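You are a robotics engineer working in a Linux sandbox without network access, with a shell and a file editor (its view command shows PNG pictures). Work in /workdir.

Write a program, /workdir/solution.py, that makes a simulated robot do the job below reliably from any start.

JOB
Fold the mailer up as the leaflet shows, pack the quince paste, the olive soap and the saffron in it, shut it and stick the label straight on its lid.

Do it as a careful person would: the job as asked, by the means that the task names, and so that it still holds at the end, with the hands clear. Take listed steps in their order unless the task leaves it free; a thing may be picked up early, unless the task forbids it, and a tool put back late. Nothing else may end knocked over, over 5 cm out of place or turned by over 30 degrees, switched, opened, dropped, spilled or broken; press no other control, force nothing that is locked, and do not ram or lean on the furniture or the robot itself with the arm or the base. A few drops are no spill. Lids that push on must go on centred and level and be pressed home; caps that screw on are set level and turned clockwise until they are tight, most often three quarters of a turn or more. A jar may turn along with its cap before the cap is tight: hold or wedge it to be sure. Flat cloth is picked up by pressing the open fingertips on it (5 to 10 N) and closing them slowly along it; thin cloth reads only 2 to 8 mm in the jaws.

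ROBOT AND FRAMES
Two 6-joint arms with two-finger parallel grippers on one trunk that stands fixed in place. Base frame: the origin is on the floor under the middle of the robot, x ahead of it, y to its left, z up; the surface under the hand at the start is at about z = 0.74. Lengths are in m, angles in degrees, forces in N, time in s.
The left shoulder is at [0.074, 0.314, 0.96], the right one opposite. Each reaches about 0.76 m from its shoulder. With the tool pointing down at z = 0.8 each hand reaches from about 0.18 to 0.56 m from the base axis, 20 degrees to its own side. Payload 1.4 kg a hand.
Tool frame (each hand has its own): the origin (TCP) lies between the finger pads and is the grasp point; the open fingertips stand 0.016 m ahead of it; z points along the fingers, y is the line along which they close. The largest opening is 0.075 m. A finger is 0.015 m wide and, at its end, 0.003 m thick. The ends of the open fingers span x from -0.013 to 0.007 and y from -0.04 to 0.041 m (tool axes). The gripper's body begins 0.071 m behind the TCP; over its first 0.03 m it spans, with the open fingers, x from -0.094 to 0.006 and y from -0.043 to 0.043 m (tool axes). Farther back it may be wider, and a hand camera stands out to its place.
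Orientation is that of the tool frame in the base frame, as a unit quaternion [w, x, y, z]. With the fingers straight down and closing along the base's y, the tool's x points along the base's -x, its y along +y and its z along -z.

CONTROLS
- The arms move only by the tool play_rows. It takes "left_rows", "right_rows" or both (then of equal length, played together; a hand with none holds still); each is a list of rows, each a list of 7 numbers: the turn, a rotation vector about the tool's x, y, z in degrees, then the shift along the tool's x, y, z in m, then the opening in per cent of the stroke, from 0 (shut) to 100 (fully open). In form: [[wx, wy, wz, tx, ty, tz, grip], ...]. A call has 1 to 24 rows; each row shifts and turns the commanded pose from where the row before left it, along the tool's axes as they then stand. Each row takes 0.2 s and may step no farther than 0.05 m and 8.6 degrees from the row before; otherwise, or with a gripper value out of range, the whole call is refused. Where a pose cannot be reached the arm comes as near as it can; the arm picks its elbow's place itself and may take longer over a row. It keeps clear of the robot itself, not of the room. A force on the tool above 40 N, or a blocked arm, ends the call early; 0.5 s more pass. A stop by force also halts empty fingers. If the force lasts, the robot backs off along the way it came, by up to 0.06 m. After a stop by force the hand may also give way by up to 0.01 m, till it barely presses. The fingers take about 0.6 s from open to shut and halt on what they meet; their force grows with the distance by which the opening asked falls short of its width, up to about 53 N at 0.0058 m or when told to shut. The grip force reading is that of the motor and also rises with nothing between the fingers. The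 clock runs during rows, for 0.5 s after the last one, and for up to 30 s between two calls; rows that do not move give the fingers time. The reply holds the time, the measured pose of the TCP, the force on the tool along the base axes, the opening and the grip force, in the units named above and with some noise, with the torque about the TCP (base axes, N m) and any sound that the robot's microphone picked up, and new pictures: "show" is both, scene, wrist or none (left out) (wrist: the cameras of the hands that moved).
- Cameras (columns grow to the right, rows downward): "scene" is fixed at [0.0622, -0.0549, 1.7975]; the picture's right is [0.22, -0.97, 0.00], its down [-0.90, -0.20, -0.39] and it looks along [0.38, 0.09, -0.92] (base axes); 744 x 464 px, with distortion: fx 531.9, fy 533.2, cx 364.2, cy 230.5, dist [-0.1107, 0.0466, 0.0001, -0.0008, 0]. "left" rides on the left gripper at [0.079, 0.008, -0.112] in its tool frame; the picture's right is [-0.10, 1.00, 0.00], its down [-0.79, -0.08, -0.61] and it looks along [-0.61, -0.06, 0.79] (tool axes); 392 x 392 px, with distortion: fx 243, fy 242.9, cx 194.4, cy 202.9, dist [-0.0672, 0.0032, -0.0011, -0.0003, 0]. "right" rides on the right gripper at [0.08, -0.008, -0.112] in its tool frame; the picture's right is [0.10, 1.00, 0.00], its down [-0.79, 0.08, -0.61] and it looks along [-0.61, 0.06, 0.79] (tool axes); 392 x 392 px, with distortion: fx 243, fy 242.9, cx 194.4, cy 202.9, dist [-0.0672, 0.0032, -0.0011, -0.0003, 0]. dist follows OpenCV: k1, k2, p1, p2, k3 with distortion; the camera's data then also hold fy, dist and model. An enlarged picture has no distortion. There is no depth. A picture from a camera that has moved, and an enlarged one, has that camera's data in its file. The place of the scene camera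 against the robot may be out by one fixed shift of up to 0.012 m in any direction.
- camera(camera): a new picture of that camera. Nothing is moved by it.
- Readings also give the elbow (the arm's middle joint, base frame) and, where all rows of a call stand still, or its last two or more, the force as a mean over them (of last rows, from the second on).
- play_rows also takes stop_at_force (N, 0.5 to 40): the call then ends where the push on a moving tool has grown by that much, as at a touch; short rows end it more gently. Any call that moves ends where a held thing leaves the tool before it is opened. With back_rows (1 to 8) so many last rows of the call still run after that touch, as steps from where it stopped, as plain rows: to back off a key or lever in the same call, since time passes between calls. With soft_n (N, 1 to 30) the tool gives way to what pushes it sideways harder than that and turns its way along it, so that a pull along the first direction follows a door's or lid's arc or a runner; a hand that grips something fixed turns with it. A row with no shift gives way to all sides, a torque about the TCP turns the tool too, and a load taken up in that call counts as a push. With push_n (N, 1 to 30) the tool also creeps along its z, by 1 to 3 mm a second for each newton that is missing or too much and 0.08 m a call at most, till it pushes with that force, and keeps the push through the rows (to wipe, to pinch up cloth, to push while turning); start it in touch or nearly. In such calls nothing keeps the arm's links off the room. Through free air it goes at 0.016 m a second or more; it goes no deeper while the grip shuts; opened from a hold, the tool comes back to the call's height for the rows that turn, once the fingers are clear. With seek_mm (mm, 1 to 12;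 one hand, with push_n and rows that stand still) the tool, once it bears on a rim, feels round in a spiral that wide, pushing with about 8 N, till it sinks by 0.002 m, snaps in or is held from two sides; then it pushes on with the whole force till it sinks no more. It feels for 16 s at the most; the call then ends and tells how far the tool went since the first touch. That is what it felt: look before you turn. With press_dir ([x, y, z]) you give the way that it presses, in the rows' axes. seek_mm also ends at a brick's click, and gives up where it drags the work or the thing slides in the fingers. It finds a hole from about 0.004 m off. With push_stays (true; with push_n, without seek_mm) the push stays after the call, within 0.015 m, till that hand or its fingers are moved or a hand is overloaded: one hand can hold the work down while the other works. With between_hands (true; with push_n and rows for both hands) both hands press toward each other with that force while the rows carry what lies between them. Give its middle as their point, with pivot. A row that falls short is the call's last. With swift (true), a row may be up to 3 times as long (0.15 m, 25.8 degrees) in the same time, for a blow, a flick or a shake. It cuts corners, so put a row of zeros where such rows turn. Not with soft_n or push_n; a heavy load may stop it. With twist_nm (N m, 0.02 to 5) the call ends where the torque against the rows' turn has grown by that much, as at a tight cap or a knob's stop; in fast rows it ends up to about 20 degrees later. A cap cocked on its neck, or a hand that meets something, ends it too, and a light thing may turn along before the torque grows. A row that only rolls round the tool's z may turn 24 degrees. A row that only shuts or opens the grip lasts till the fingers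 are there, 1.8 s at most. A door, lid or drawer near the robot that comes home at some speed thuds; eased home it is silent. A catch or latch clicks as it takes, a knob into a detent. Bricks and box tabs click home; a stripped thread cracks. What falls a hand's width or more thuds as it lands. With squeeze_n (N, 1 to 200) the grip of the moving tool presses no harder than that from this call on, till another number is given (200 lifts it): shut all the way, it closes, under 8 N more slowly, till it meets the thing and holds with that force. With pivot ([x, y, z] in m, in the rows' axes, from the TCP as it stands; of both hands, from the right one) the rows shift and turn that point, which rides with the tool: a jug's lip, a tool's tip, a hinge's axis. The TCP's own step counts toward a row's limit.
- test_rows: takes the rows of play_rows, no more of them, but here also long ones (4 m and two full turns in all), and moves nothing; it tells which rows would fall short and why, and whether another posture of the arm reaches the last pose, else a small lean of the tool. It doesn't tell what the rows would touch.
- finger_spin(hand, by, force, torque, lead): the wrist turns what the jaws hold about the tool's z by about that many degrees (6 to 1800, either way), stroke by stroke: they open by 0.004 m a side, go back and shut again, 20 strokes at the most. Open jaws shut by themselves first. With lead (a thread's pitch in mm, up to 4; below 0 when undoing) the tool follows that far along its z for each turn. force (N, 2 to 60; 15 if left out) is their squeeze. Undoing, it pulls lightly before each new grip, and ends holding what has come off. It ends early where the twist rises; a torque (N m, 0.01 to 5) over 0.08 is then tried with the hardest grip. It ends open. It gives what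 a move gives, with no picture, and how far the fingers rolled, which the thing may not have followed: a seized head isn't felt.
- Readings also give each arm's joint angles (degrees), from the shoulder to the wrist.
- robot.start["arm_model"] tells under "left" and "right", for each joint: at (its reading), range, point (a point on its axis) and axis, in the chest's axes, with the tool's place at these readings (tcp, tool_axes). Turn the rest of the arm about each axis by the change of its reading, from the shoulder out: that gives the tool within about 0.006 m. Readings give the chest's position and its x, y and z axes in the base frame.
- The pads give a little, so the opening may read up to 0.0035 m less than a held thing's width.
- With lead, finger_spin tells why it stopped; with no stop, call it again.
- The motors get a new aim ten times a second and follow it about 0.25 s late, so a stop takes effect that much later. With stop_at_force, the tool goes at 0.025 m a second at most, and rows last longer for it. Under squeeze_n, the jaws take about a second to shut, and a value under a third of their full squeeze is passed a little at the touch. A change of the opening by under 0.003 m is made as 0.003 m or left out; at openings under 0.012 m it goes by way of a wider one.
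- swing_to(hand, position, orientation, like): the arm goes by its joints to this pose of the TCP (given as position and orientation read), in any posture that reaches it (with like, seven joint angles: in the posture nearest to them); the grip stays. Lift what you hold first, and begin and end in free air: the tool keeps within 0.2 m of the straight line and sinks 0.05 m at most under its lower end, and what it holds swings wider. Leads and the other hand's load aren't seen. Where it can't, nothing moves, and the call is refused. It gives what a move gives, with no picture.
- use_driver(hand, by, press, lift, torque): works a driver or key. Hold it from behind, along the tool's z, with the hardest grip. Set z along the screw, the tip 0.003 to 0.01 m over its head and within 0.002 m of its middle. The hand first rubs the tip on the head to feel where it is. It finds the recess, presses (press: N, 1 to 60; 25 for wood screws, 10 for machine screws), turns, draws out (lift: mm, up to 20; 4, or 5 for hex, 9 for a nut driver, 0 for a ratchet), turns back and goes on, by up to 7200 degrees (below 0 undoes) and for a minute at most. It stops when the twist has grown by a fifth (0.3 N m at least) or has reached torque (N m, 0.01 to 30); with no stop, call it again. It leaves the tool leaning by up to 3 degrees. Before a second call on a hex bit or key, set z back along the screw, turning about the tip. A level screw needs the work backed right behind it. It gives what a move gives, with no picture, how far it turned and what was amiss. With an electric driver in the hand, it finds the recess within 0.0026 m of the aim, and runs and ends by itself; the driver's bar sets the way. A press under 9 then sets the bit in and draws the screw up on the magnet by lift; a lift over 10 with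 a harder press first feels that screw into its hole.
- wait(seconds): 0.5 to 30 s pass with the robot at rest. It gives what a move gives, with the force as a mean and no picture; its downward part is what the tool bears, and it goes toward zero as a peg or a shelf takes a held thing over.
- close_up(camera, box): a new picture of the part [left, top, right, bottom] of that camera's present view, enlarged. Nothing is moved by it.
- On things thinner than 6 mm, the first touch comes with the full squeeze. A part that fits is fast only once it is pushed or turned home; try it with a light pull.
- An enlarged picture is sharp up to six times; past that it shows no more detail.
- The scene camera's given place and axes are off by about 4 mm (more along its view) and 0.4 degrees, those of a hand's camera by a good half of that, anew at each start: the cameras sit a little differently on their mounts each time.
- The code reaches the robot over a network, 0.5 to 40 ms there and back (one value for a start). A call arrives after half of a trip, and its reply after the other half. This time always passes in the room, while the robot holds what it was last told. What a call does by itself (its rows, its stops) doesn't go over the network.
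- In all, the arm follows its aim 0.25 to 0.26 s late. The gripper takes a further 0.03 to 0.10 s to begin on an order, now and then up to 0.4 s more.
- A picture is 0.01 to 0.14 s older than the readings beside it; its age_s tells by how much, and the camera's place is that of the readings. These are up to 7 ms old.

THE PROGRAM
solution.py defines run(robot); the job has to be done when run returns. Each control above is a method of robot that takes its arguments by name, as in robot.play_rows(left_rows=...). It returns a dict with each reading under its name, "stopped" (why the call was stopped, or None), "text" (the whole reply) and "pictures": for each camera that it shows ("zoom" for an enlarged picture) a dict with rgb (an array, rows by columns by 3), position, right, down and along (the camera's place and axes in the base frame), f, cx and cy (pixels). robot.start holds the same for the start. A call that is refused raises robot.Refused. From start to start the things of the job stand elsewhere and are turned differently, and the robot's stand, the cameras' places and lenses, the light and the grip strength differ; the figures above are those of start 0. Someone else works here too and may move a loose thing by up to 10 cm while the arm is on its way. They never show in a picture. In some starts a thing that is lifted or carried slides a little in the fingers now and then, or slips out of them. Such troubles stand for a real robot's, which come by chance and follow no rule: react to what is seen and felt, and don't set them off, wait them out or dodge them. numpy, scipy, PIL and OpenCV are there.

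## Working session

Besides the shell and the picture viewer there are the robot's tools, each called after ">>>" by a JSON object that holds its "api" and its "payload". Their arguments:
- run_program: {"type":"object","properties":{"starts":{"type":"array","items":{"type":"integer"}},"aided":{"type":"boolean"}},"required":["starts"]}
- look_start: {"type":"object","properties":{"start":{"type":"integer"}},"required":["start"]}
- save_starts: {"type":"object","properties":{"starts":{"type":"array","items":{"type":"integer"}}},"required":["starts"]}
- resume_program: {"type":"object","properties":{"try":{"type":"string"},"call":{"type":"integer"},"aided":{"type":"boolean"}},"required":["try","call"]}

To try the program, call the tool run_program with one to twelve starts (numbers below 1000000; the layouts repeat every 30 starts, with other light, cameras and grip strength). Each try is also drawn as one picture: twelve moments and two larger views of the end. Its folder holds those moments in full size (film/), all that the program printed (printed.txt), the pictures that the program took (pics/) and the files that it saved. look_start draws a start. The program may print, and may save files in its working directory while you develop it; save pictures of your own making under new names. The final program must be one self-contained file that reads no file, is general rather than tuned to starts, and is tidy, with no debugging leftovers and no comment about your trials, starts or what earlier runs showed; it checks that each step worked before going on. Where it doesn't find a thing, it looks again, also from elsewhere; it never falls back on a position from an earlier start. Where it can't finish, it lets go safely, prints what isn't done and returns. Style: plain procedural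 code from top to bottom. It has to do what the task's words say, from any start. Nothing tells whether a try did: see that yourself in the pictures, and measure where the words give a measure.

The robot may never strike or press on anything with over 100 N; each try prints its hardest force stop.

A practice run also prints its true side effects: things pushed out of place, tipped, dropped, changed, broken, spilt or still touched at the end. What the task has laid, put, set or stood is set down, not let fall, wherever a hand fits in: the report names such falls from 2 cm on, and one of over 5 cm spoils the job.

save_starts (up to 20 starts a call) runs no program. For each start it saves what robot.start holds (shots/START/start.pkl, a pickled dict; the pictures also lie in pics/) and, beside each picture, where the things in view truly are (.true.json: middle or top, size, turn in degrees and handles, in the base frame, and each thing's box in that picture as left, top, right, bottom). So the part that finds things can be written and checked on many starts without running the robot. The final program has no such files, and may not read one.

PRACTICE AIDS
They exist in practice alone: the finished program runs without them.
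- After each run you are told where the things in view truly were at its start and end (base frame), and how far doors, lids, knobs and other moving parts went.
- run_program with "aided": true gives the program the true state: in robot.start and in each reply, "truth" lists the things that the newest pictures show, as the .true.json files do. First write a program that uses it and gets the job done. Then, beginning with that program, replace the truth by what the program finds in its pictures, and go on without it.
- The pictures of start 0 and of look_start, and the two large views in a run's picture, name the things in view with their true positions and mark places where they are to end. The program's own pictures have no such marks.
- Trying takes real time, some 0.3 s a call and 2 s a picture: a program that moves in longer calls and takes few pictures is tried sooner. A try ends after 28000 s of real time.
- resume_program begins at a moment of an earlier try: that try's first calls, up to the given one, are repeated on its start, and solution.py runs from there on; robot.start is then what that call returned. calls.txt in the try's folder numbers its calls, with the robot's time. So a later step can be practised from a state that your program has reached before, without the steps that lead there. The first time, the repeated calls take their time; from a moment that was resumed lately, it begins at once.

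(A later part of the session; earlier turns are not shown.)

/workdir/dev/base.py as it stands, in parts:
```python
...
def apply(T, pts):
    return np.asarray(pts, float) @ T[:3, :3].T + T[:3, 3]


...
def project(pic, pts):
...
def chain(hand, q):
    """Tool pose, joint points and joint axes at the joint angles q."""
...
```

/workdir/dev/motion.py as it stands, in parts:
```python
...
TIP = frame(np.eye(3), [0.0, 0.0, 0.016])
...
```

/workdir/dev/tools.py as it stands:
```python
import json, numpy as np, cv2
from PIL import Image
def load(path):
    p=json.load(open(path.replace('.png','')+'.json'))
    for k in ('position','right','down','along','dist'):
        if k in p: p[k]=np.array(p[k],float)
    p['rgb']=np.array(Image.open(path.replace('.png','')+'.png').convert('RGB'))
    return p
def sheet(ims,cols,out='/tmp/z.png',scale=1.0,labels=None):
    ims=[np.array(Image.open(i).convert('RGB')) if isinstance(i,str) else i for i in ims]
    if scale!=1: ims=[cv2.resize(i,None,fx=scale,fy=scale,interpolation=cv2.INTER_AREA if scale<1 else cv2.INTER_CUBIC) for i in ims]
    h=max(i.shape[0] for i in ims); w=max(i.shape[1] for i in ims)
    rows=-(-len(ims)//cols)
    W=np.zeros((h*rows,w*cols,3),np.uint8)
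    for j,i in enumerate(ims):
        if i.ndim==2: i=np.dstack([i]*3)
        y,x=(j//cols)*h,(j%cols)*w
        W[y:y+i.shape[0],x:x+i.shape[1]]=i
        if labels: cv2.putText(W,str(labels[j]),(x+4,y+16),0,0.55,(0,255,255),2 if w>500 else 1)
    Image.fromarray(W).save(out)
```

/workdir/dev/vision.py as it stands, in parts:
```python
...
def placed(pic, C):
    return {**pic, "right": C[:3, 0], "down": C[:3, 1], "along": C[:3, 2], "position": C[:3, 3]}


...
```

```bash
cd /workdir; cat dev/motion.py dev/ops.py
```

```text
from model import *
import pickle, os

TIP = frame(np.eye(3), [0.0, 0.0, 0.016])
LAG = np.array([0.25, 1.0, 0.55, 0.6, 0.5, 0.45])
STIFF = np.radians([80.0, 80.0, 80.0, 10.0, 10.0, 10.0])
SAG = np.array([0.0, 0.14, 0.08, 0.0, 0.0, 0.0])


def begin(robot):
    S["robot"], S["reply"] = robot, robot.start
    arm_setup(robot.start)
    S["cmd"] = {h: read_pose(robot.start, h) for h in HANDS}
    S["offset"] = {h: np.zeros(6) for h in HANDS}
    S["aim"] = {h: joints(h) for h in HANDS}
    S["way"] = {h: np.zeros(6) for h in HANDS}
    S["push"] = {h: np.zeros(3) for h in HANDS}
    S["bent"] = {h: np.zeros(6) for h in HANDS}
    S["grip"] = {h: 100.0 for h in HANDS}
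    S["scene"] = {k: v for k, v in robot.start["pictures"]["scene"].items()}
    S["n"] = 0


def checkpoint():
    if S.get("dry"):
        return
    pickle.dump({k: v for k, v in S.items() if k not in ("robot", "shots")}, open(f"S{S['n']}.pkl", "wb"))
    print("checkpoint", S["n"])


def restore(robot, run, n):
    S.update(pickle.load(open(f"/workdir/runs/{run}/S{n}.pkl", "rb")))
    S["robot"] = robot


def call(name, **kw):
    if S.get("dry"):
        return {**S["reply"], "pictures": {"zoom": None, "left": None, "right": None}}
    r = getattr(S["robot"], name)(**kw)
    S["n"] += 1
    if "left_position" in r:
        S["reply"] = r
    if r.get("stopped"):
        print("call", S["n"], "stopped:", r["stopped"])
    if "truth" in r:
        S["truth"] = r["truth"]
    for k in r:
        if "sound" in k or "heard" in k:
            print("call", S["n"], k, r[k])
    return r


def joints(hand):
    return np.array(S["reply"][hand + "_joint angles"])[JOINTS] + S["offset"][hand]


def tip_at(hand, q):
    return chain(hand, q)[0] @ TIP


def pose(hand):
    return tip_at(hand, joints(hand))


def aimed(hand):
    return tip_at(hand, S["aim"][hand])


def tip_joints(hand, T, like):
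    return solve_joints(hand, T @ np.linalg.inv(TIP), like, 60)


def between(a, b, n):
    w = Rotation.from_matrix(a[:3, :3].T @ b[:3, :3]).as_rotvec()
    return [frame(a[:3, :3] @ Rotation.from_rotvec(w * t).as_matrix(), a[:3, 3] + t * (b[:3, 3] - a[:3, 3]))
            for t in np.arange(1, n + 1) / n]


def steps_between(a, b, step, turn):
    return int(np.ceil(max(np.linalg.norm(b[:3, 3] - a[:3, 3]) / step, np.linalg.norm(rotvec(a[:3, :3].T @ b[:3, :3])) / turn, 1e-6)))


def straight(hand, goals, step=0.01, turn=5.0):
    q, T, path = S["aim"][hand], aimed(hand), []
    for goal in goals:
        for P in between(T, goal, steps_between(T, goal, step, turn)):
            q, miss = tip_joints(hand, P, q)
            if miss > 1e-3 or q[2] < 22:
                raise ValueError(("UNREACHABLE", hand, round(miss, 4), q.round()))
            path.append(q)
        T = goal
    return path


def by_joints(hand, q1, step=0.03, turn=6.5):
    q0, n = S["aim"][hand], 1
    while True:
        path = [q0 + (q1 - q0) * t for t in np.arange(n + 1) / n]
        poses = [tip_at(hand, q) for q in path]
        if all(steps_between(a, b, step, turn) == 1 for a, b in zip(poses, poses[1:])):
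            return path[1:]
        n += 1


def bend(hand, q, force):
    T, points, axes = chain(hand, q)
    return np.cross(axes, apply(T @ TIP, S.get('contact', {}).get(hand, [0, 0, 0])) - points) @ force / STIFF


def play(paths, grip=None, hold=0, push=None, **kw):
    before = dict(S["push"])
    for h, f in (push or {}).items():
        paths.setdefault(h, [S["aim"][h]] * 3)
        S["push"][h] = S["M"][:3, :3] @ f
    for h, g in (grip or {}).items():
        paths.setdefault(h, [S["aim"][h]])
        S["grip"][h] = g
    n = max(len(p) for p in paths.values()) + hold
    for i in range(0, n, 24):
        rows = {}
        for h, p in paths.items():
            rows[h + "_rows"] = []
            for k in range(i, min(i + 24, n)):
                q = p[min(k, len(p) - 1)]
                bent = bend(h, q, before[h] + (S["push"][h] - before[h]) * min(1, (k + 1) / len(p)))
                dq = q + bent - S["aim"][h] - S["bent"][h]
                S["bent"][h] = bent
                S["way"][h] = np.clip(S["way"][h] + dq / 0.15, -1, 1)
                T = chain(h, q + bent - S["offset"][h] - SAG + LAG * S["way"][h])[0]
                d = np.linalg.inv(S["cmd"][h]) @ T
                w, t = rotvec(d[:3, :3]), d[:3, 3]
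                w, t = w * min(1, 8.5 / (np.linalg.norm(w) + 1e-9)), t * min(1, 0.049 / (np.linalg.norm(t) + 1e-9))
                rows[h + "_rows"].append([*map(float, w), *map(float, t), float(S["grip"][h])])
                S["cmd"][h] = S["cmd"][h] @ frame(Rotation.from_rotvec(np.radians(w)).as_matrix(), t)
                S["aim"][h] = q
        r = call("play_rows", **rows, **kw)
        if r["stopped"] or "out of reach" in r["text"]:
            if not r["stopped"]: print("SHORT", S["n"], [v for k, v in r.items() if "out of reach" in k])
            for h in paths:
                S["cmd"][h], S["aim"][h], S["push"][h], S["bent"][h] = read_pose(r, h), joints(h), np.zeros(3), np.zeros(6)
            break
    return r


def move(left=None, right=None, step=0.01, turn=5.0, **kw):
    return play({h: straight(h, g if isinstance(g, list) else [g], step, turn) for h, g in (("left", left), ("right", right)) if g is not None}, **kw)


def travel(left=None, right=None, **kw):
    paths = {}
    for h, T in (("left", left), ("right", right)):
        if T is not None:
            q, miss = best_joints(h, T)
            if miss > 1e-3: raise ValueError(("UNREACHABLE travel", h, miss, q.round()))
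            paths[h] = by_joints(h, q)
    return play(paths, **kw)


def best_joints(h, T):
    out = []
    for roll in (0, -80, 80):
        out.append(tip_joints(h, T, np.array([30, 40, 85, 30, 90, roll])))
        if out[-1][1] < 1e-3:
            break
    return min(out, key=lambda o: o[1])


def swing(hand, T):
    q, _ = best_joints(hand, T)
    C = chain(hand, q - S["offset"][hand])[0]
    x, y, z, w = Rotation.from_matrix(C[:3, :3]).as_quat()
    r = call("swing_to", hand=hand, position=[float(v) for v in C[:3, 3]], orientation=[w, x, y, z], like=[float(v) for v in np.insert(q, 2, 0)])
    S["cmd"][hand], S["aim"][hand] = C, q
    return r


SHORT = {"front wall": "front", "back wall": "back", "lid": "lid", "tuck flap": "tuck"}
for s_, n_ in (("L", "left"), ("R", "right")):
    for a_, b_ in (("front ear", "fear"), ("back ear", "bear"), ("lid wing", "wing"), ("outer wall", "outer"), ("wall top", "top"), ("inner wall", "inner")):
        SHORT[n_ + " " + a_] = b_ + s_


def true_state():
    ang, M = {}, None
    for t in S.get("truth", []):
        if "now" in t and t["name"][7:] in SHORT:
            ang[SHORT[t["name"][7:]]] = t["now"]
        if t["name"] == "mailer":
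            M = t
    return M, ang


def report(tag, *hands):
    if S.get("dry"):
        return print("--", tag)
    r = S["reply"]
    s = f"{S['n']} {tag}"
    for h in hands:
        T, A = pose(h), aimed(h)
        Mi = np.linalg.inv(S.get("M", np.eye(4)))
        s += f" |{h[0]} p{np.round(apply(Mi, T[:3, 3]) * 1000).astype(int).tolist()} e{np.round(Mi[:3, :3] @ (T[:3, 3] - A[:3, 3]) * 1000).astype(int).tolist()} F{np.round(Mi[:3, :3] @ r[h + '_ft_force']).astype(int).tolist()}"
    M, ang = true_state()
    if M: s += f" |M {[round(v * 1000) for v in M['centre']]} {M['yaw']:.0f} t{M['tilt']}"
    print(s, " ".join(f"{k}:{v:.0f}" for k, v in sorted(ang.items()) if abs(v) > 1.5))


def look(camera):
    return call("camera", camera=camera)["pictures"][camera]


def zoom(centre, size):
    pic = S["scene"]
    u, v = project(pic, centre)
    h = size / 2 * pic["f"] / ((np.asarray(centre) - pic["position"]) @ pic["along"])
    return call("close_up", camera="scene", box=[float(x) for x in (max(u - 1.6 * h, 0), max(v - h, 0), min(u + 1.6 * h, 744), min(v + h, 464))])["pictures"]["zoom"]


def at(p, point, side):
    """Tip pose in the mailer's frame (z = 0 is the card's mid-plane)."""
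    return S["M"] @ frame(tool_axes(point, side), p)


def sync():
    m, _ = true_state()
    if m: S["M"] = frame(rot(UP, m["yaw"]), [m["centre"][0], m["centre"][1], 0.7365])
    S.setdefault("ang", {}).update(_)


def finger(T, y=0.0, x=0.0):
    """Tip pose that puts the point (x, y) of the fingers' end at T."""
    return T @ frame(np.eye(3), [-x, -y, 0])


def start28(robot):
    begin(robot)
    S['offset']={'left':np.array([1.6,-0.2,0.7,-1.6,3.6,2.5]),'right':np.array([0.7,0.3,0.4,-0.9,2.4,-0.7])}
    S['M']=frame(rot(UP,-95),[0.433,0.012,0.7415])
    swing('left',frame(tool_axes(-UP,[-1,0,0]),[0.28,0.3,0.95])); swing('right',frame(tool_axes(-UP,[-1,0,0]),[0.28,-0.3,0.95]))


def about(T, point, axis, deg):
    R = rot(S['M'][:3, :3] @ axis, deg)
    p = apply(S['M'], point)
    return frame(R, p - R @ p) @ T


def track(hand, way, step=0.008, turn=5.0):
    """Joint path through (tip pose, force in the mailer's frame) pairs."""
    q, T, f0, path = S["aim"][hand], aimed(hand), S["push"][hand], []
    for w in way:
        goal, f = w if isinstance(w, tuple) else (w, np.zeros(3))
        f = S["M"][:3, :3] @ np.asarray(f, float)
        n = max(steps_between(T, goal, step, turn), int(np.ceil(np.linalg.norm(f - f0) / 7)))
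        for i, P in enumerate(between(T, goal, n)):
            q, miss = tip_joints(hand, P, q)
            if miss > 1e-3 or q[2] < 22:
                raise ValueError(("UNREACHABLE", hand, round(miss, 4), q.round()))
            path.append((q, f0 + (f - f0) * (i + 1) / n))
        T, f0 = goal, f
    return path


def drive(paths, grip=None, hold=0, **kw):
    for h, g in (grip or {}).items():
        paths.setdefault(h, [(S["aim"][h], S["push"][h])])
        S["grip"][h] = float(np.clip(g, 0, 100))
    n = max(len(p) for p in paths.values()) + hold
    if S.get("dry"):
        return S["dry"](paths, n)
    for i in range(0, n, 24):
        rows = {}
        for h, p in paths.items():
            rows[h + "_rows"] = []
            for k in range(i, min(i + 24, n)):
                q, f = p[min(k, len(p) - 1)]
                bent = bend(h, q, f)
                dq = q + bent - S["aim"][h] - S["bent"][h]
                S["way"][h] = np.clip(S["way"][h] + dq / 0.15, -1, 1)
                T = chain(h, q + bent - S["offset"][h] - SAG + LAG * S["way"][h])[0]
                d = np.linalg.inv(S["cmd"][h]) @ T
                w, t = rotvec(d[:3, :3]), d[:3, 3]
                w, t = w * min(1, 8.5 / (np.linalg.norm(w) + 1e-9)), t * min(1, 0.049 / (np.linalg.norm(t) + 1e-9))
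                rows[h + "_rows"].append([*map(float, w), *map(float, t), float(S["grip"][h])])
                S["cmd"][h] = S["cmd"][h] @ frame(Rotation.from_rotvec(np.radians(w)).as_matrix(), t)
                S["aim"][h], S["push"][h], S["bent"][h] = q, f, bent
        r = call("play_rows", **rows, **kw)
        if r["stopped"] or "out of reach" in r["text"]:
            if not r["stopped"]: print("SHORT", S["n"], [v for k, v in r.items() if "out of reach" in k])
            for h in paths:
                S["cmd"][h], S["aim"][h], S["push"][h], S["bent"][h] = read_pose(r, h), joints(h), np.zeros(3), np.zeros(6)
            break
    return r


def go(left=None, right=None, step=0.008, turn=5.0, **kw):
    return drive({h: track(h, w if isinstance(w, list) else [w], step, turn) for h, w in (("left", left), ("right", right)) if w is not None}, **kw)


def fly(left=None, right=None, **kw):
    """Joint-space moves through the given tip poses."""
    paths = {}
    for h, way in (("left", left), ("right", right)):
        if way is None:
            continue
        keep, paths[h] = S["aim"][h], []
        for T in way if isinstance(way, list) else [way]:
            q, miss = best_joints(h, T)
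            if miss > 1e-3: raise ValueError(("UNREACHABLE fly", h, miss, q.round()))
            paths[h] += [(p, np.zeros(3)) for p in by_joints(h, q, 0.04, 7.5)]
            S["aim"][h] = q
        S["aim"][h] = keep
    return drive(paths, **kw)


def shifted(T, d):
    return frame(np.eye(3), S["M"][:3, :3] @ d) @ T


def back_off(T, d):
    return T @ frame(np.eye(3), [0, 0, -d])


def dump():
    pickle.dump(S.get("shots", []), open("shots.pkl", "wb"))
from motion import *
I4=np.eye(4)
SIGN={'left':-1,'right':1}
OTHER={'left':'right','right':'left'}
def subtree(name):
    return [name]+[k for c,p in PANELS.items() if p[0]==name for k in subtree(c)]
def expect(name=None,**goal):
    """dry runs: which panels move in the next call"""
    S['ang'].update(S.get('goal',{})); S['goal']=goal; S['moving']=subtree(name) if name else ()
def on(panel,ang,pt): return apply(panel_frames(I4,{**S['ang'],**ang})[panel],pt)
def normal(panel,ang): return panel_frames(I4,{**S['ang'],**ang})[panel][:3,2]
def look_at(p=(0,0,0.03),size=0.3):
    if not S.get('dry'): zoom(apply(S['M'],p),size); sync()
def home(hand): return at([SIGN[hand]*0.26,-0.10,0.17],[-SIGN[hand]*0.3,0.1,-1],[0,-1,0])

def roll(hand,name,along,length,lean,side,angle=42):
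    _,point,axis,_=PANELS[name]
    a=np.array([*axis,0.]); u=np.cross(UP,a); e=np.abs(a); p=np.array([*point,0.])+along*e
    P=lean*e-UP-0.04*u
    R=tool_axes(P,side); low=(0.006 if R[2,0]<0 else -0.008)
    T=lambda gap,z: finger(at(p+u*(gap/2+0.001)+z*UP,P,side),x=low)
    g0=min(length+0.008,0.075); g1=length-0.001
    fly(**{hand:T(g0,0.04)},grip={hand:g0/0.00075})
    go(**{hand:[T(g0,0.004),T(g0,0.0),(T(g0,-0.001),[0,0,-18])]}); report(name+' down',hand)
    r=go(**{hand:[(T(g1,-0.001),[0,0,-18])]},grip={hand:0},squeeze_n=12); print('  gap',r[hand+'_opening'],r[hand+'_grasp_force'])
    if S.get('dry'): S['grip'][hand]=g1/0.00075
    far=-np.sign(R[:,1]@u)
    S['contact']={hand:[low,far*(g1/2+0.002),0]}
    expect(name,**{name:angle})
    r=go(**{hand:[(about(T(g1,-0.001),p-0.002*u,a,b),[0,0,-18]) for b in np.linspace(0,angle,7)[1:]]},turn=7.5,hold=4); report(name+' rolled',hand); print('  gap',r[hand+'_opening'],r[hand+'_grasp_force'])
    expect(name,**{name:20})
    go(**{hand:[about(T(g1,0.004),p,a,angle)]},grip={hand:100},squeeze_n=200); S['contact']={}
    fly(**{hand:about(T(g1,0.06),p,a,angle/2)}); expect(); look_at(p,0.2); report(name+' rest')

def press(hand,p,P,side,force=22):
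    T=at([*p,0.0015],P,side); R=tool_axes(P,side)
    low=[0.006 if R[2,0]<0 else -0.008,-0.003*np.sign(R[2,1])]
    T=finger(T,x=low[0],y=low[1])
    fly(**{hand:back_off(shifted(T,[0,0,0.01]),0.07)},grip={hand:0})
    go(**{hand:[shifted(T,[0,0,0.01]),T,(shifted(T,[0,0,-0.002]),[0,0,-force])]},step=0.015); report('press',hand)
def unpress(hand,d=0.08):
    T=aimed(hand)
    go(**{hand:[T,shifted(T,[0,0,0.012]),back_off(shifted(T,[0,0,0.012]),d)]},step=0.025)

def back_wall():
    press('right',(0.03,-0.02),[-0.5,0.35,-0.8],[0,-1,0])
    keys=np.array([(0,-0.122,0.175,-0.001,0),(8,-0.118,0.175,-0.008,1.5),(30,-0.11,0.16,-0.016,2),(60,-0.085,0.13,-0.016,2.5),(90,-0.07,0.112,-0.008,3),(160,-0.06,0.112,-0.008,3)])
    def arc(b,load=1):
        x,y,z,f=[np.interp(b,keys[:,0],keys[:,i]) for i in range(1,5)]
        p=on('back',{'back':b},(x,y,z)); p[2]=max(p[2],0.005)
        return at(p,[0.75,np.interp(b,[0,110],[0.2,-0.1]),-0.62],[0,-1,0]),load*f*normal('back',{'back':b})
    T=arc(0)[0]
    fly(left=shifted(T,[-0.04,0,0.04]),grip={'left':0}); go(left=[shifted(T,[-0.03,0,0.003]),T]); report('under wing','left')
    for lo,hi in ((4,30),(35,60),(65,95)):
        expect('back',back=hi); go(left=[arc(b) for b in np.linspace(lo,hi,7)]); report(f'back {hi}','left')
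    expect(); unpress('right',0.05); press('right',(0.152,0.0),[-0.45,0.35,-0.8],[0,-1,0])
    for lo,hi in ((100,130),(135,145)):
        expect('back',back=hi); go(left=[arc(b) for b in np.linspace(lo,hi,5)]); report(f'back {hi}','left')
    look_at(); call('wait',seconds=3); report('held','left')
    expect('back',back=85); go(left=[arc(b,max(0,(b-90)/55)) for b in range(135,69,-13)],step=0.015); report('released')
    expect(); T=aimed('left'); go(left=shifted(T,[-0.1,0,0.03]),step=0.03); unpress('right'); fly(left=home('left'),right=home('right')); look_at(); report('back rest')

def front_wall(top=147):
    press('left',(-0.06,0.03),[0.55,0.15,-0.8],[-1,0,0])
    P=unit([-0.5,0.55,-0.7]); el=np.degrees(np.arctan2(-P[2],P[1])); L=0.0643
    def arc(b,F):
        c,s=np.cos(np.radians(b)),np.sin(np.radians(b)); e=np.radians(max(el,b)); fa=np.radians(max(b,25))
        return at([0.04,-0.054-L*c+0.012*np.cos(e)-0.005*np.sin(e),max(0.007,L*s-0.012*np.sin(e)-0.005*np.cos(e))],P,[1,0,0]),[0,F*np.sin(fa),F*np.cos(fa)]
    b0=S['ang']['front']; T=arc(b0,0)[0]
    fly(right=shifted(T,[0,-0.03,0.04]),grip={'right':0}); go(right=[shifted(T,[0,-0.025,0]),T]); report('under front','right')
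    for lo,hi in ((b0+5,60),(65,130),(135,top)):
        expect('front',front=hi); go(right=[arc(b,min(3.5,(b-b0+5)/6)) for b in np.arange(lo,hi,8)]+[arc(hi,3.5)]); report(f'front {hi}','right')
    call('wait',seconds=4); report('held','right')
    expect('front',front=85); go(right=[arc(b,max(0,(b-90)/15)) for b in range(135,59,-15)],step=0.015); expect()
    go(right=shifted(aimed('right'),[0.02,-0.01,0.06]),step=0.03); unpress('left'); fly(left=home('left'),right=home('right')); look_at(); report('front rest')

def rolls():
    roll('left','wingL',0.18,0.0557,0.45,[0,-1,0])
    roll('left','innerL',0.0,0.0618,0.2,[0,-1,0]); fly(left=home('left'))
    roll('right','innerR',0.0,0.0618,0.2,[0,-1,0])
    roll('right','front',0.04,0.0643,-0.5,[1,0,0],38); fly(right=home('right'))
```

```bash
cd /workdir; cat dev/vision.py solution.py
```

```text
from motion import *
from scipy.optimize import least_squares

OUTLINE, OUTWARD = flat_outline()


def small_move(x):
    return frame(Rotation.from_rotvec(x[:3]).as_matrix(), x[3:6])


def lying(x, y, yaw):
    return frame(rot(UP, yaw), [x, y, TABLE + CARD / 2])


def yaw_of(T):
    return np.degrees(np.arctan2(T[1, 0], T[0, 0]))


def camera_frame(pic):
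    return frame(Rotation.from_matrix(np.column_stack([pic["right"], pic["down"], pic["along"]])).as_matrix(), pic["position"])


def placed(pic, C):
    return {**pic, "right": C[:3, 0], "down": C[:3, 1], "along": C[:3, 2], "position": C[:3, 3]}


def true_camera(shot, errors):
    """The picture with its camera put where the calibration says it stood."""
    C, e = shot["given"], errors[shot["camera"]]
    if shot["camera"] in HANDS:
        hand, q = shot["camera"], shot["joints"]
        C = frame(np.eye(3), [0, 0, e[12]]) @ chain(hand, q + np.degrees(e[6:12]))[0] @ np.linalg.inv(chain(hand, q)[0]) @ C
    return placed(shot, C @ small_move(e))


def snapshot(camera, box=None):
    if box is None:
        pic = call("camera", camera=camera)["pictures"][camera]
    else:
        pic = call("close_up", camera=camera, box=[float(v) for v in box])["pictures"]["zoom"]
    shot = {k: np.array(v) if isinstance(v, (list, tuple)) else v for k, v in pic.items()}
    shot.update(camera=camera, given=camera_frame(shot), log=np.log(cv2.GaussianBlur(np.float32(shot["rgb"]), (0, 0), 0.7) + 4))
    if camera in HANDS:
        shot["joints"] = joints(camera) - S["offset"][camera]
    S.setdefault("shots", []).append(({k: v for k, v in shot.items() if k != "log"}, S["reply"].get("truth"), S.get("truth"), {h: joints(h) - S["offset"][h] for h in HANDS}, S["n"]))
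    return true_camera(shot, S["errors"])


def scene_of(points, margin=0.02):
    """An enlarged scene picture that just holds these points."""
    whole = S["scene"]
    px = project(whole, points)
    size = np.array(whole["rgb"].shape[1::-1], float)
    middle = (px.min(0) + px.max(0)) / 2
    half = size / 2 * np.clip(((np.ptp(px, axis=0) + 2 * margin * whole["f"]) / size).max(), 1 / 6, 1)
    middle = np.clip(middle, half, size - half)
    return snapshot("scene", np.r_[middle - half, middle + half])


def sample(image, px):
    px = np.asarray(px, np.float32)
    flat = px.reshape(-1, px.shape[-2], 2)
    out = cv2.remap(image, flat[..., 0], flat[..., 1], cv2.INTER_LINEAR, borderValue=(np.nan,) * 3)
    return out.reshape(px.shape[:-1] + image.shape[2:])


def from_above(pic, centre, half, z, cell):
    """Log colours of the plane z on a grid whose columns run along x and rows along y."""
    ticks = np.arange(-half, half + cell / 2, cell)
    x, y = np.meshgrid(centre[0] + ticks, centre[1] + ticks)
    grid = np.stack([x, y, 0 * x + z], -1)
    ahead = (grid - pic["position"]) @ pic["along"] > 0.02
    return np.where(ahead[..., None], sample(pic["log"], project(pic, grid)), np.nan), grid


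def warmth(log):
    return log[..., 0] - log[..., 2]


def blank_mask(yaw, half, cell):
    n = round(half / cell)
    mask = np.zeros((2 * n + 1, 2 * n + 1), np.uint8)
    for panel in PANELS.values():
        poly = np.array(panel[3]) @ rot(UP, yaw)[:2, :2].T / cell + n
        cv2.fillPoly(mask, [np.int32(np.round(poly * 16))], 1, shift=4)
    return mask


def match_blank(pic, centre, reach, yaws, cell=0.004):
    """The best place of the flat blank within reach of centre, its score, and the warmth of card and table."""
    log, grid = from_above(pic, centre, 0.32 + reach, TABLE + CARD, cell)
    warm = warmth(log)
    lit = np.isfinite(warm) & (np.nan_to_num(log[..., 0]) > np.nanpercentile(log[..., 0], 75) - 1.0)
    counts, edges = np.histogram(warm[lit], np.arange(-0.5, 2.5, 0.02))
    counts = cv2.GaussianBlur(np.float32(counts)[None], (0, 0), 2)[0]
    peaks = [edges[i] + 0.01 for i in range(1, len(counts) - 1) if counts[i] == counts[max(i - 5, 0):i + 6].max() > 0.04 * counts.max()]
    best = (-1.0, None, None)
    for card in peaks:
        like = np.where(lit, np.exp(-((warm - card) / 0.13) ** 2), 0)
        table = np.where(lit, np.clip((warm - card - 0.12) / 0.12, 0, 1), 0)
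        if table.sum() < 0.1 * lit.sum():
            continue
        for yaw in yaws:
            inside = blank_mask(yaw, 0.32, cell)
            ring = cv2.dilate(inside, np.ones((13, 13), np.uint8)) - inside
            score = cv2.matchTemplate(np.float32(like - table), np.float32(inside) - ring, cv2.TM_CCORR) / (inside.sum() + ring.sum())
            row, col = np.unravel_index(score.argmax(), score.shape)
            if score.max() > best[0]:
                n = inside.shape[0] // 2
                best = (score.max(), lying(*grid[row + n, col + n, :2], yaw), card)
    return best


def outline_edges(pic, M, card, span):
    """Where the blank's cut edge shows within span pixels of its place: points, pixel normals and pixels."""
    px = project(pic, apply(M, OUTLINE))
    along = project(pic, apply(M, OUTLINE + 0.001 * np.cross(UP, OUTWARD))) - px
    normal = along[:, ::-1] * [-1, 1] / (np.linalg.norm(along, axis=1)[:, None] + 1e-9)
    steps = np.arange(-span - 2, span + 2.01, 0.5)
    log = sample(pic["log"], px[:, None] + steps[None, :, None] * normal[:, None])
    warm, lit = warmth(log), log[..., 0] > np.percentile(pic["log"][..., 0], 75) - 1.0
    like = np.exp(-((warm - card) / 0.16) ** 2) * lit
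    score = np.nan_to_num(np.clip(like[:, :-6] - like[:, 6:], 0, 1) * (warm[:, 6:] > warm[:, :-6]) * lit[:, 6:])
    weight = score ** 4 * (np.abs(np.arange(score.shape[1]) - score.argmax(1)[:, None]) < 5)
    shift = weight @ steps[3:-3] / (weight.sum(1) + 1e-9)
    seen = (score.max(1) > 0.4) & ((apply(M, OUTLINE) - pic["position"]) @ pic["along"] > 0.05)
    return OUTLINE[seen], normal[seen], (px + shift[:, None] * normal)[seen]


def misfit(pic, M, edges):
    points, normal, px = edges
    return ((project(pic, apply(M, points)) - px) * normal).sum(1)


def fit_blank(pic, M, card, spans, tilt):
    """The blank's pose refined on its outline; tilt is how far the camera's attitude may be out (rad)."""
    x, prior = np.zeros(6), np.array([tilt, tilt, 0.2, 0.05, 0.05, 0.2 * tilt])
    for span in spans:
        edges = outline_edges(pic, M @ small_move(x), card, span)
        if len(edges[0]) < 40:
            return None, None
        x = least_squares(lambda x: np.r_[misfit(pic, M @ small_move(x), edges), x / prior], x,
                          loss="cauchy", f_scale=max(span / 6, 0.6), x_scale=prior).x
    close = np.abs(misfit(pic, M @ small_move(x), edges)) < 1.2
    if close.sum() < max(40, 0.6 * len(close)):
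        return None, None
    return M @ small_move(x), [e[close] for e in edges]


PRIOR = {"scene": np.r_[[0.008] * 3, [0.01] * 3], **{h: np.r_[[0.005] * 3, [0.003] * 3, [0.05] * 6, 0.003] for h in HANDS}}


def calibrate(sightings, blanks):
    """Fits the cameras' errors, the joints' zeros and the blank's places to all the outlines seen."""
    prior = np.concatenate(list(PRIOR.values()))

    def unpack(x):
        parts = np.split(x, np.cumsum([len(p) for p in PRIOR.values()]))
        return dict(zip(PRIOR, parts)), [lying(p[0], p[1], np.degrees(p[2])) for p in parts[-1].reshape(-1, 3)]

    def residuals(x):
        errors, places = unpack(x)
        return np.concatenate([misfit(true_camera(shot, errors), places[k], edges) for shot, k, edges in sightings] + [2 * x[:len(prior)] / prior])
    x = np.r_[np.concatenate([S["errors"][c] for c in PRIOR]), np.ravel([[*M[:2, 3], np.radians(yaw_of(M))] for M in blanks])]
    fit = least_squares(residuals, x, loss="soft_l1", x_scale=0.01, max_nfev=20)
    S["errors"], blanks[:] = unpack(fit.x)
    for hand in HANDS:
        offset = np.degrees(S["errors"][hand][6:12])
        S["aim"][hand] = S["aim"][hand] + offset - S["offset"][hand]
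        S["offset"][hand] = offset
    return np.sqrt(np.mean(fit.fun[:-len(prior)] ** 2))


def parked(hand):
    s = 1 if hand == "left" else -1
    return frame(tool_axes([0.1, 0.15 * s, -1], [-1, -s, 0]), [0.22, 0.48 * s, 0.97])


def viewing(hand, target, lean, roll, distance):
    """Tip pose from which the hand's camera sees the target; lean is outward and inward of the arm's line."""
    s = 1 if hand == "left" else -1
    out = unit(np.r_[target[:2] - [0.06, 0.3 * s], 0])
    R = tool_axes(lean[0] * out - lean[1] * s * np.cross(UP, out) - UP, rot(UP, -s * roll) @ -out)
    return frame(R, target - R @ (np.array([0.08, 0, -0.128]) + distance * np.array([-0.61, 0, 0.79])))


VIEWS = [((0.0, 0.0), 0, 0.36), ((0.05, 0.45), 15, 0.35), ((0.35, 0.4), 60, 0.38), ((0.5, 0.0), 75, 0.34), ((0.45, 0.2), -70, 0.33)]


def survey():
    S["errors"] = {c: 0 * p for c, p in PRIOR.items()}
    S["scene"] = {k: np.array(v) if isinstance(v, (list, tuple)) else v for k, v in S["scene"].items()}
    fly(left=parked("left"), right=parked("right"), hold=1)
    pic = scene_of(np.array([(x, y, TABLE) for x in (0.15, 0.78) for y in (-0.3, 0.45)]), 0)
    score, M, card = match_blank(pic, (0.43, 0.08), 0.2, range(0, 360, 6))
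    print("blank", round(score, 2), M[:2, 3], yaw_of(M), round(card, 2))
    pic = scene_of(apply(M, OUTLINE))
    M, edges = fit_blank(pic, M, card, (16, 8, 4, 3), 0.01)
    sightings, blanks = [(pic, 0, edges)], [lying(*M[:2, 3], yaw_of(M))]
    for hand in HANDS:
        for lean, roll, distance in VIEWS:
            target = np.array([0.42, 0.12 if hand == 'left' else 0.03, TABLE])
            fly(**{hand: viewing(hand, target, lean, roll, distance)}, hold=1)
            pic = snapshot(hand)
            first = not any(s[0]["camera"] == hand for s in sightings)
            score, M, card = match_blank(pic, blanks[0][:2, 3], 0.06 if first else 0.03, yaw_of(blanks[0]) + np.arange(-9, 10, 3))
            M, edges = fit_blank(pic, M, card, (20, 12, 6, 3, 3), 0.08) if M is not None else (None, None)
            if edges:
                sightings.append((pic, 0, edges))
                if first: calibrate(sightings, blanks)
            print(hand, round(score, 2), card, edges and len(edges[0]))
        fly(**{hand: parked(hand)})
    print("rms", calibrate(sightings, blanks))
    S["M"], S["sightings"], S["blanks"] = blanks[0], sightings, blanks
    np.set_printoptions(precision=1, suppress=True, linewidth=200)
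    print("M", blanks[0][:2, 3] * 1000, round(yaw_of(blanks[0]), 1), "scene", np.degrees(S["errors"]["scene"][:3]), S["errors"]["scene"][3:] * 1000)
    for h in HANDS:
        e = S["errors"][h]
        print(h, np.degrees(e[:3]), e[3:6] * 1000, np.degrees(e[6:12]), round(e[12] * 1000, 1))
import sys,time
sys.path.insert(0,'/workdir/dev')
from ops import *
from vision import *
def run(robot):
    begin(robot); S['ang']={}
    try:
        t=time.time(); survey(); print('real',time.time()-t); checkpoint()
        for h,p,P in (('left',(-0.03,0.0),[0.3,0.2,-1]),('right',(0.03,0.0),[-0.3,0.3,-1])):
            press(h,p,P,[0,-1,0],8); print('model vs read',(chain(h,joints(h)-S['offset'][h])[0][:3,3]-S['reply'][h+'_position'])*1000)
            go(**{h:(aimed(h),[0,0,-25])}); report('25',h); unpress(h); fly(**{h:parked(h)})
    finally: dump()
```

```bash
cd /workdir; ls runs pics start0/pics; cat dev/view.py dev/dry.py; cat /tmp/f.py; ls /tmp/*.py
```

```text
pics:

runs:
003_start0
004_start0
005_start12
006_start28
007_start28
008_start28
009_start28
010_start28
011_start28
012_start28
013_start28
014_start28
015_start28
016_start28
017_start28
018_start28
019_start28
020_start28
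021_start28
022_start16
022_start6

start0/pics:
000_left.json
000_left.png
000_right.json
000_right.png
000_scene.json
000_scene.png
"""Offline clearance check and drawing of planned poses."""
from motion import *
from scipy.spatial import ConvexHull, cKDTree
import pickle
from PIL import Image

def _box(x0,x1,y0,y1,z0,z1): return np.array([(x,y,z) for x in (x0,x1) for y in (y0,y1) for z in (z0,z1)])
def _cyl(a,b,r,n=10):
    a,b=np.array(a,float),np.array(b,float); d=unit(b-a); u=unit(np.cross(d,[0.3,0.5,0.81])); v=np.cross(d,u)
    return np.array([p+r*(np.cos(t)*u+np.sin(t)*v) for p in (a,b) for t in np.arange(n)*2*np.pi/n])
def hand_parts(gap):
    out={}
    for s in (1,-1):
        lv=lambda z,x0,t:[(x,s*(gap/2+y),z) for x in (x0,0.006) for y in (0,t)]
        out[f'tip{s}']=np.array(lv(0,-0.008,0.003)+lv(-0.03,-0.028,0.007))
        out[f'fin{s}']=np.array(lv(-0.03,-0.028,0.007)+lv(-0.07,-0.055,0.022)+lv(-0.087,-0.066,0.022))
    out['body']=_box(-0.094,0.006,-0.043,0.043,-0.117,-0.087)
    out['motor']=_cyl((-0.044,0,-0.117),(-0.044,0,-0.21),0.036)
    out['stick']=_cyl((-0.01,0,-0.14),(0.09,0,-0.15),0.009)
    out['cam']=_box(0.068,0.112,-0.022,0.022,-0.158,-0.122)
    return out
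def arm_parts(hand,q,gap=0):
    T,p,a=chain(hand,q); T=T@TIP
    out={k:apply(T,v) for k,v in hand_parts(gap).items()}
    out['wrist']=_cyl(p[3],p[4]+(p[5]-p[4])*0.3,0.042); out['fore']=_cyl(p[2],p[3],0.04); out['upper']=_cyl(p[1],p[2],0.04)
    return out
def surface(v,step=0.006):
    h=ConvexHull(v); pts=[]
    for t in v[h.simplices]:
        n=int(max(np.linalg.norm(t-np.roll(t,1,0),axis=1))/step)+1
        i,j=np.triu_indices(n+1); a,b=i/n,(n-j)/n
        pts.append(t[0]+np.outer(a,t[1]-t[0])+np.outer(b,t[2]-t[0]))
    return np.vstack(pts)
def card_pts(M,ang,step=0.004):
    F=panel_frames(M,ang); out={}
    for k,p in PANELS.items():
        poly=np.array(p[3],np.float32); lo,hi=poly.min(0),poly.max(0)
        g=[(x,y,0) for x in np.linspace(lo[0],hi[0],int((hi[0]-lo[0])/step)+2) for y in np.linspace(lo[1],hi[1],int((hi[1]-lo[1])/step)+2) if cv2.pointPolygonTest(poly,(x,y),True)>=-5e-4]
        out[k]=g
    return {k:apply(F[k],g) for k,g in out.items()}
_flat=None
def cards(M,ang):
    global _flat
    if _flat is None: _flat=card_pts(np.eye(4),{})
    F=panel_frames(M,ang)
    return {k:apply(F[k],g) for k,g in _flat.items()}
def sdist(v,pts):
    e=ConvexHull(v).equations
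    return (pts@e[:,:3].T+e[:,3]).max(1).min()
def clear(qs,M,ang,gaps={},limit=0.008,extra={}):
    """Near misses (mm) of the hands with card, table, robot plate and each other."""
    C=cards(M,ang); out=[]; parts={h:arm_parts(h,q,gaps.get(h,0)) for h,q in qs.items()}
    for h,P in parts.items():
        for n,v in P.items():
            if n[:3]!='tip' and v[:,2].min()-TABLE<limit and n[:3]!='fin': out.append((h[0],n,'table',v[:,2].min()-TABLE))
            for k,g in {**C,**extra}.items():
                if np.linalg.norm(g.mean(0)-v.mean(0))>0.3: continue
                d=sdist(v,g)-0.0015
                if d<(limit if n[:3] not in('tip','fin') else -0.002): out.append((h[0],n,k,d))
            if n!='upper':
                s=surface(v,0.02); d=np.maximum(s[:,0]-0.157,np.abs(s[:,2]-0.87)-0.025).min()
                if d<0.02: out.append((h[0],n,'plate',d))
    if len(parts)==2:
        best=(1,)
        for n,v in parts['left'].items():
            for m,w in parts['right'].items():
                if np.linalg.norm(w.mean(0)-v.mean(0))<0.3:
                    d=sdist(v,surface(w,0.012))
                    if d<best[0]: best=(d,n,m)
        if best[0]<0.035: out.append(('ARMS',best[1],best[2],best[0]))
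    return ' '.join(f'{a}.{b}/{c}:{d*1000:.0f}' for a,b,c,d in out)
def draw(qs,M,ang,gaps={},size=420,span=0.62,views=((0,90),(0,0),(90,0),(35,35))):
    F=panel_frames(M,ang); Mi=np.linalg.inv(M); faces=[]
    for k,p in PANELS.items(): faces.append((apply(Mi@F[k],[(*x,0) for x in p[3]]),(200,160,110)))
    for h,q in qs.items():
        for n,v in arm_parts(h,q,gaps.get(h,0)).items():
            if n=='upper': continue
            v=apply(Mi,v)
            for t in v[ConvexHull(v).simplices]: faces.append((t,(90,120,230) if h=='left' else (230,90,90)))
    ims=[]
    for az,el in views:
        R=rot([1,0,0],el-90)@rot(UP,-az); im=np.full((size,size,3),255,np.uint8)
        for f,c in sorted(faces,key=lambda f:(f[0]@R.T)[:,2].mean()):
            g=(f-[0,0.02,0.08])@R.T; n=np.cross(g[1]-g[0],g[2]-g[0]); sh=0.55+0.45*abs(unit(n+1e-12)@unit([0.3,0.4,0.86]))
            px=np.round(np.c_[g[:,0],-g[:,1]]/span*size+size/2).astype(np.int32)
            cv2.fillPoly(im,[px],tuple(int(x*sh) for x in c))
            if c[0]==200: cv2.polylines(im,[px],True,(0,0,0))
        ims.append(im)
    return np.hstack(ims)
def offline(x=0.42,y=0.10,yaw=-90):
    st=pickle.load(open('/workdir/shots/28/start.pkl','rb')); arm_setup(st)
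    S['M']=frame(rot(UP,yaw),[x,y,0.7415])
def Q(h,T):
    q,m=best_joints(h,T)
    if m>1e-3 or q[2]<22: print('  !! unreachable',h,round(m,3),q.round())
    return q
"""python3 dev/dry.py x y yaw [function ...]: runs steps of dev/ops.py without a robot and prints near misses."""
import sys; sys.path.insert(0,'/workdir/dev')
from view import *
import types, re
def setup(x,y,yaw,ang={}):
    st=pickle.load(open('/workdir/shots/28/start.pkl','rb'))
    begin(types.SimpleNamespace(start=st)); S['M']=frame(rot(UP,yaw),[x,y,0.7415]); S['ang']=dict(ang); S['rows']=0; S['pics']=[]
    for h,s in (('left',1),('right',-1)): S['aim'][h]=best_joints(h,frame(tool_axes(-UP,[-1,0,0]),[0.28,0.36*s,0.97]))[0]
    def dry(paths,n):
        worst={}; S['rows']+=n+2.5; moving=S.get('moving',())
        for k in sorted(set(range(0,n,3))|{n-1}):
            for h,p in paths.items(): S['aim'][h],S['push'][h]=p[min(k,len(p)-1)]
            if moving and k<n-1: 
                ang=dict(S['ang'])
            else: ang={**S['ang'],**S.get('goal',{})}
            for w in clear(S['aim'],S['M'],ang,{h:S['grip'][h]*0.00075 for h in HANDS},limit=0.004).split():
                a,d=w.split(':')
                if moving and k<n-1 and a.split('/')[1] in moving: continue
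                worst[a]=min(worst.get(a,99),int(d))
        lim=[f'{h[0]}:{np.array([q for q,_ in p])[:,j].min():.0f}..{np.array([q for q,_ in p])[:,j].max():.0f}(J{j})' for h,p in paths.items() for j in range(6) if any(q[j]<S['arm'][h]['range'][j][0]+(28 if j==2 else 8) or q[j]>S['arm'][h]['range'][j][1]-8 for q,_ in p)]
        if worst or lim: print(f'   [{n} rows]',' '.join(f'{a}:{d}' for a,d in worst.items()),*lim)
        return S['reply']
    S['dry']=dry
def snap():
    S['pics'].append(draw(S['aim'],S['M'],{**S['ang'],**S.get('goal',{})},{h:S['grip'][h]*0.00075 for h in HANDS}))
    Image.fromarray(np.vstack(S['pics'])).save('/tmp/z.png')
import sys,pickle; sys.path.insert(0,'/workdir/dev')
from vision import *
np.set_printoptions(precision=2,suppress=True,linewidth=200)
sets=[]
st=pickle.load(open('/workdir/shots/28/start.pkl','rb')); arm_setup(st)
cal=pickle.load(open('/tmp/cal.pkl','rb'))
for h in HANDS: sets.append((h,S['arm'],[(solve_joints(h,d[1],d[3])[0],d[1],d[2]) for d in cal if d[0]==h],(0.433,0.012)))
for run,true in (('022_start16',(0.424,0.078,-98)),('022_start6',(0.375,0.099,-94))):
    S.update(pickle.load(open(f'/workdir/runs/{run}/S25.pkl','rb'))); M=lying(*true)
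    for h in HANDS:
        D=[]
        for shot,k,edges in S['sightings']:
            if shot['camera']!=h: continue
            x=least_squares(lambda x: misfit(placed(shot,shot['given']@small_move(x)),M,edges),np.zeros(6),x_scale=0.01,loss='soft_l1').x
            T=chain(h,shot['joints'])[0]
            D.append((shot['joints'],T,shot['given']@small_move(x)@np.linalg.inv(shot['given'])@T))
        sets.append((h,S['arm'],D,true[:2]))
def grav(h,q):
    T,P,A=chain(h,q); ms=[(0,0),(1.3,(P[1]+P[2])/2),(1.0,(P[2]+P[3])/2),(0.4,P[3]),(0.4,P[4]),(0.7,apply(T,[-0.03,0,-0.1]))]
    return np.array([sum(np.cross(c-P[j],[0,0,-9.8*m])@A[j] for m,c in ms[max(j,1):]) for j in range(6)])
for mode in (0,1,2):
    def res(x,pr=False):
        out=[];pri=[]
        for i,(h,arm,D,c) in enumerate(sets):
            S['arm']=arm; y=x[12+15*i:27+15*i]; c=np.array([*c,0.74]); R=rot(UP,y[12]); B=frame(R,c-R@c+[y[13]/1000,y[14]/1000,0]); o=[]
            for q,T0,Tt in D:
                g=G.setdefault((i,tuple(q)),None)
                if g is None: g=G[(i,tuple(q))]=grav(h,q)
                dq=y[:6]+(x[:6]*g if mode>0 else 0)+(x[6:12]*np.tanh(g/0.1) if mode>1 else 0)
                T=chain(h,q+dq)[0]@frame(Rotation.from_rotvec(np.radians(y[6:9])).as_matrix(),y[9:12]/1000); Tt=B@Tt
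                o.append(np.r_[(T[:3,3]-Tt[:3,3])*1000/0.8,rotvec(T[:3,:3]@Tt[:3,:3].T)/0.15])
            out.append(np.ravel(o)); pri.append(np.r_[y[:6]/3,y[6:9]/0.3,y[9:12]/2.5,y[12]/0.3,y[13:15]/0.3])
            if pr: print('  ',h,'off',y[:6],'mount',y[6:12],'rms',np.std(o,0)*[.8,.8,.8,.15,.15,.15])
        return np.r_[np.concatenate(out),np.concatenate(pri),x[:12]/2]
    G={}
    s=least_squares(res,np.zeros(12+15*len(sets))); print(mode,'cost',round(s.cost),'flex',s.x[:6],'play',s.x[6:12]); res(s.x,True)
/tmp/a.py
/tmp/b.py
/tmp/c.py
/tmp/d.py
/tmp/d1.py
/tmp/d2.py
/tmp/e.py
/tmp/f.py
/tmp/f2.py
/tmp/g.py
/tmp/p1.py
```

View /workdir/start0/pics/000_scene.png

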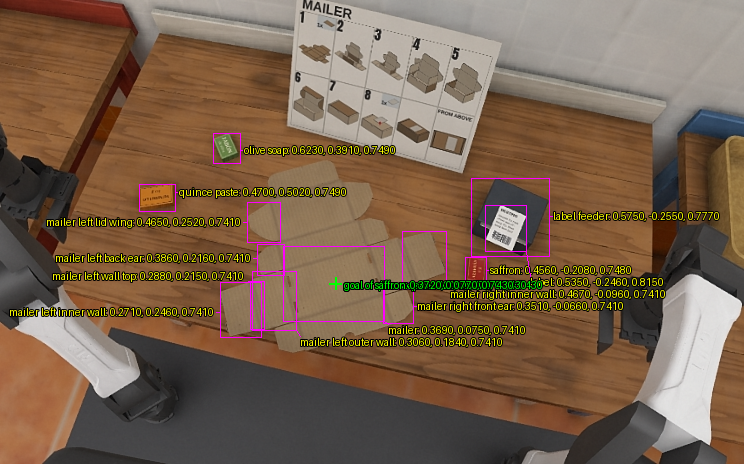

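```bash
cd /workdir; cat > /tmp/a.py <<'E'
import sys,pickle; sys.path.insert(0,'/workdir/dev')
from vision import *
from tools import sheet
ims=[]
for run in ('022_start16','022_start6'):
    S.update(pickle.load(open(f'/workdir/runs/{run}/S25.pkl','rb')))
    for h in HANDS:
        sh=[s for s,k,e in S['sightings'] if s['camera']==h]
        st=np.array([s['rgb'] for s in sh]).astype(float)
        m=np.percentile(st,75,axis=0)
        s=sh[0]; T=chain(h,s['joints'])[0]@TIP
        px=project(placed(s,s['given']),apply(T,[(0.006,0.039,0),(0.006,-0.039,0)]))
        print(len(sh),px)
        im=np.uint8(255*(m/255)**0.6)
        for p in px:
            c=im[int(p[1])-25:int(p[1])+45,int(p[0])-35:int(p[0])+35]
            c=cv2.resize(c,None,fx=4,fy=4,interpolation=cv2.INTER_CUBIC)
            cv2.circle(c,(int((p[0]-int(p[0])+35.5)*4),int((p[1]-int(p[1])+25.5)*4)),3,(0,255,0),-1); ims.append(c)
sheet(ims,4)
E
python3 /tmp/a.py
```

```text
5 [[258.70900536 166.6195157 ]
 [130.75015411 177.30145672]]
5 [[258.46993774 173.62905225]
 [129.98491641 162.55854647]]
5 [[260.33986751 165.68345648]
 [131.69643677 176.36756562]]
5 [[256.62405662 173.38890193]
 [128.68050664 162.10549506]]
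```

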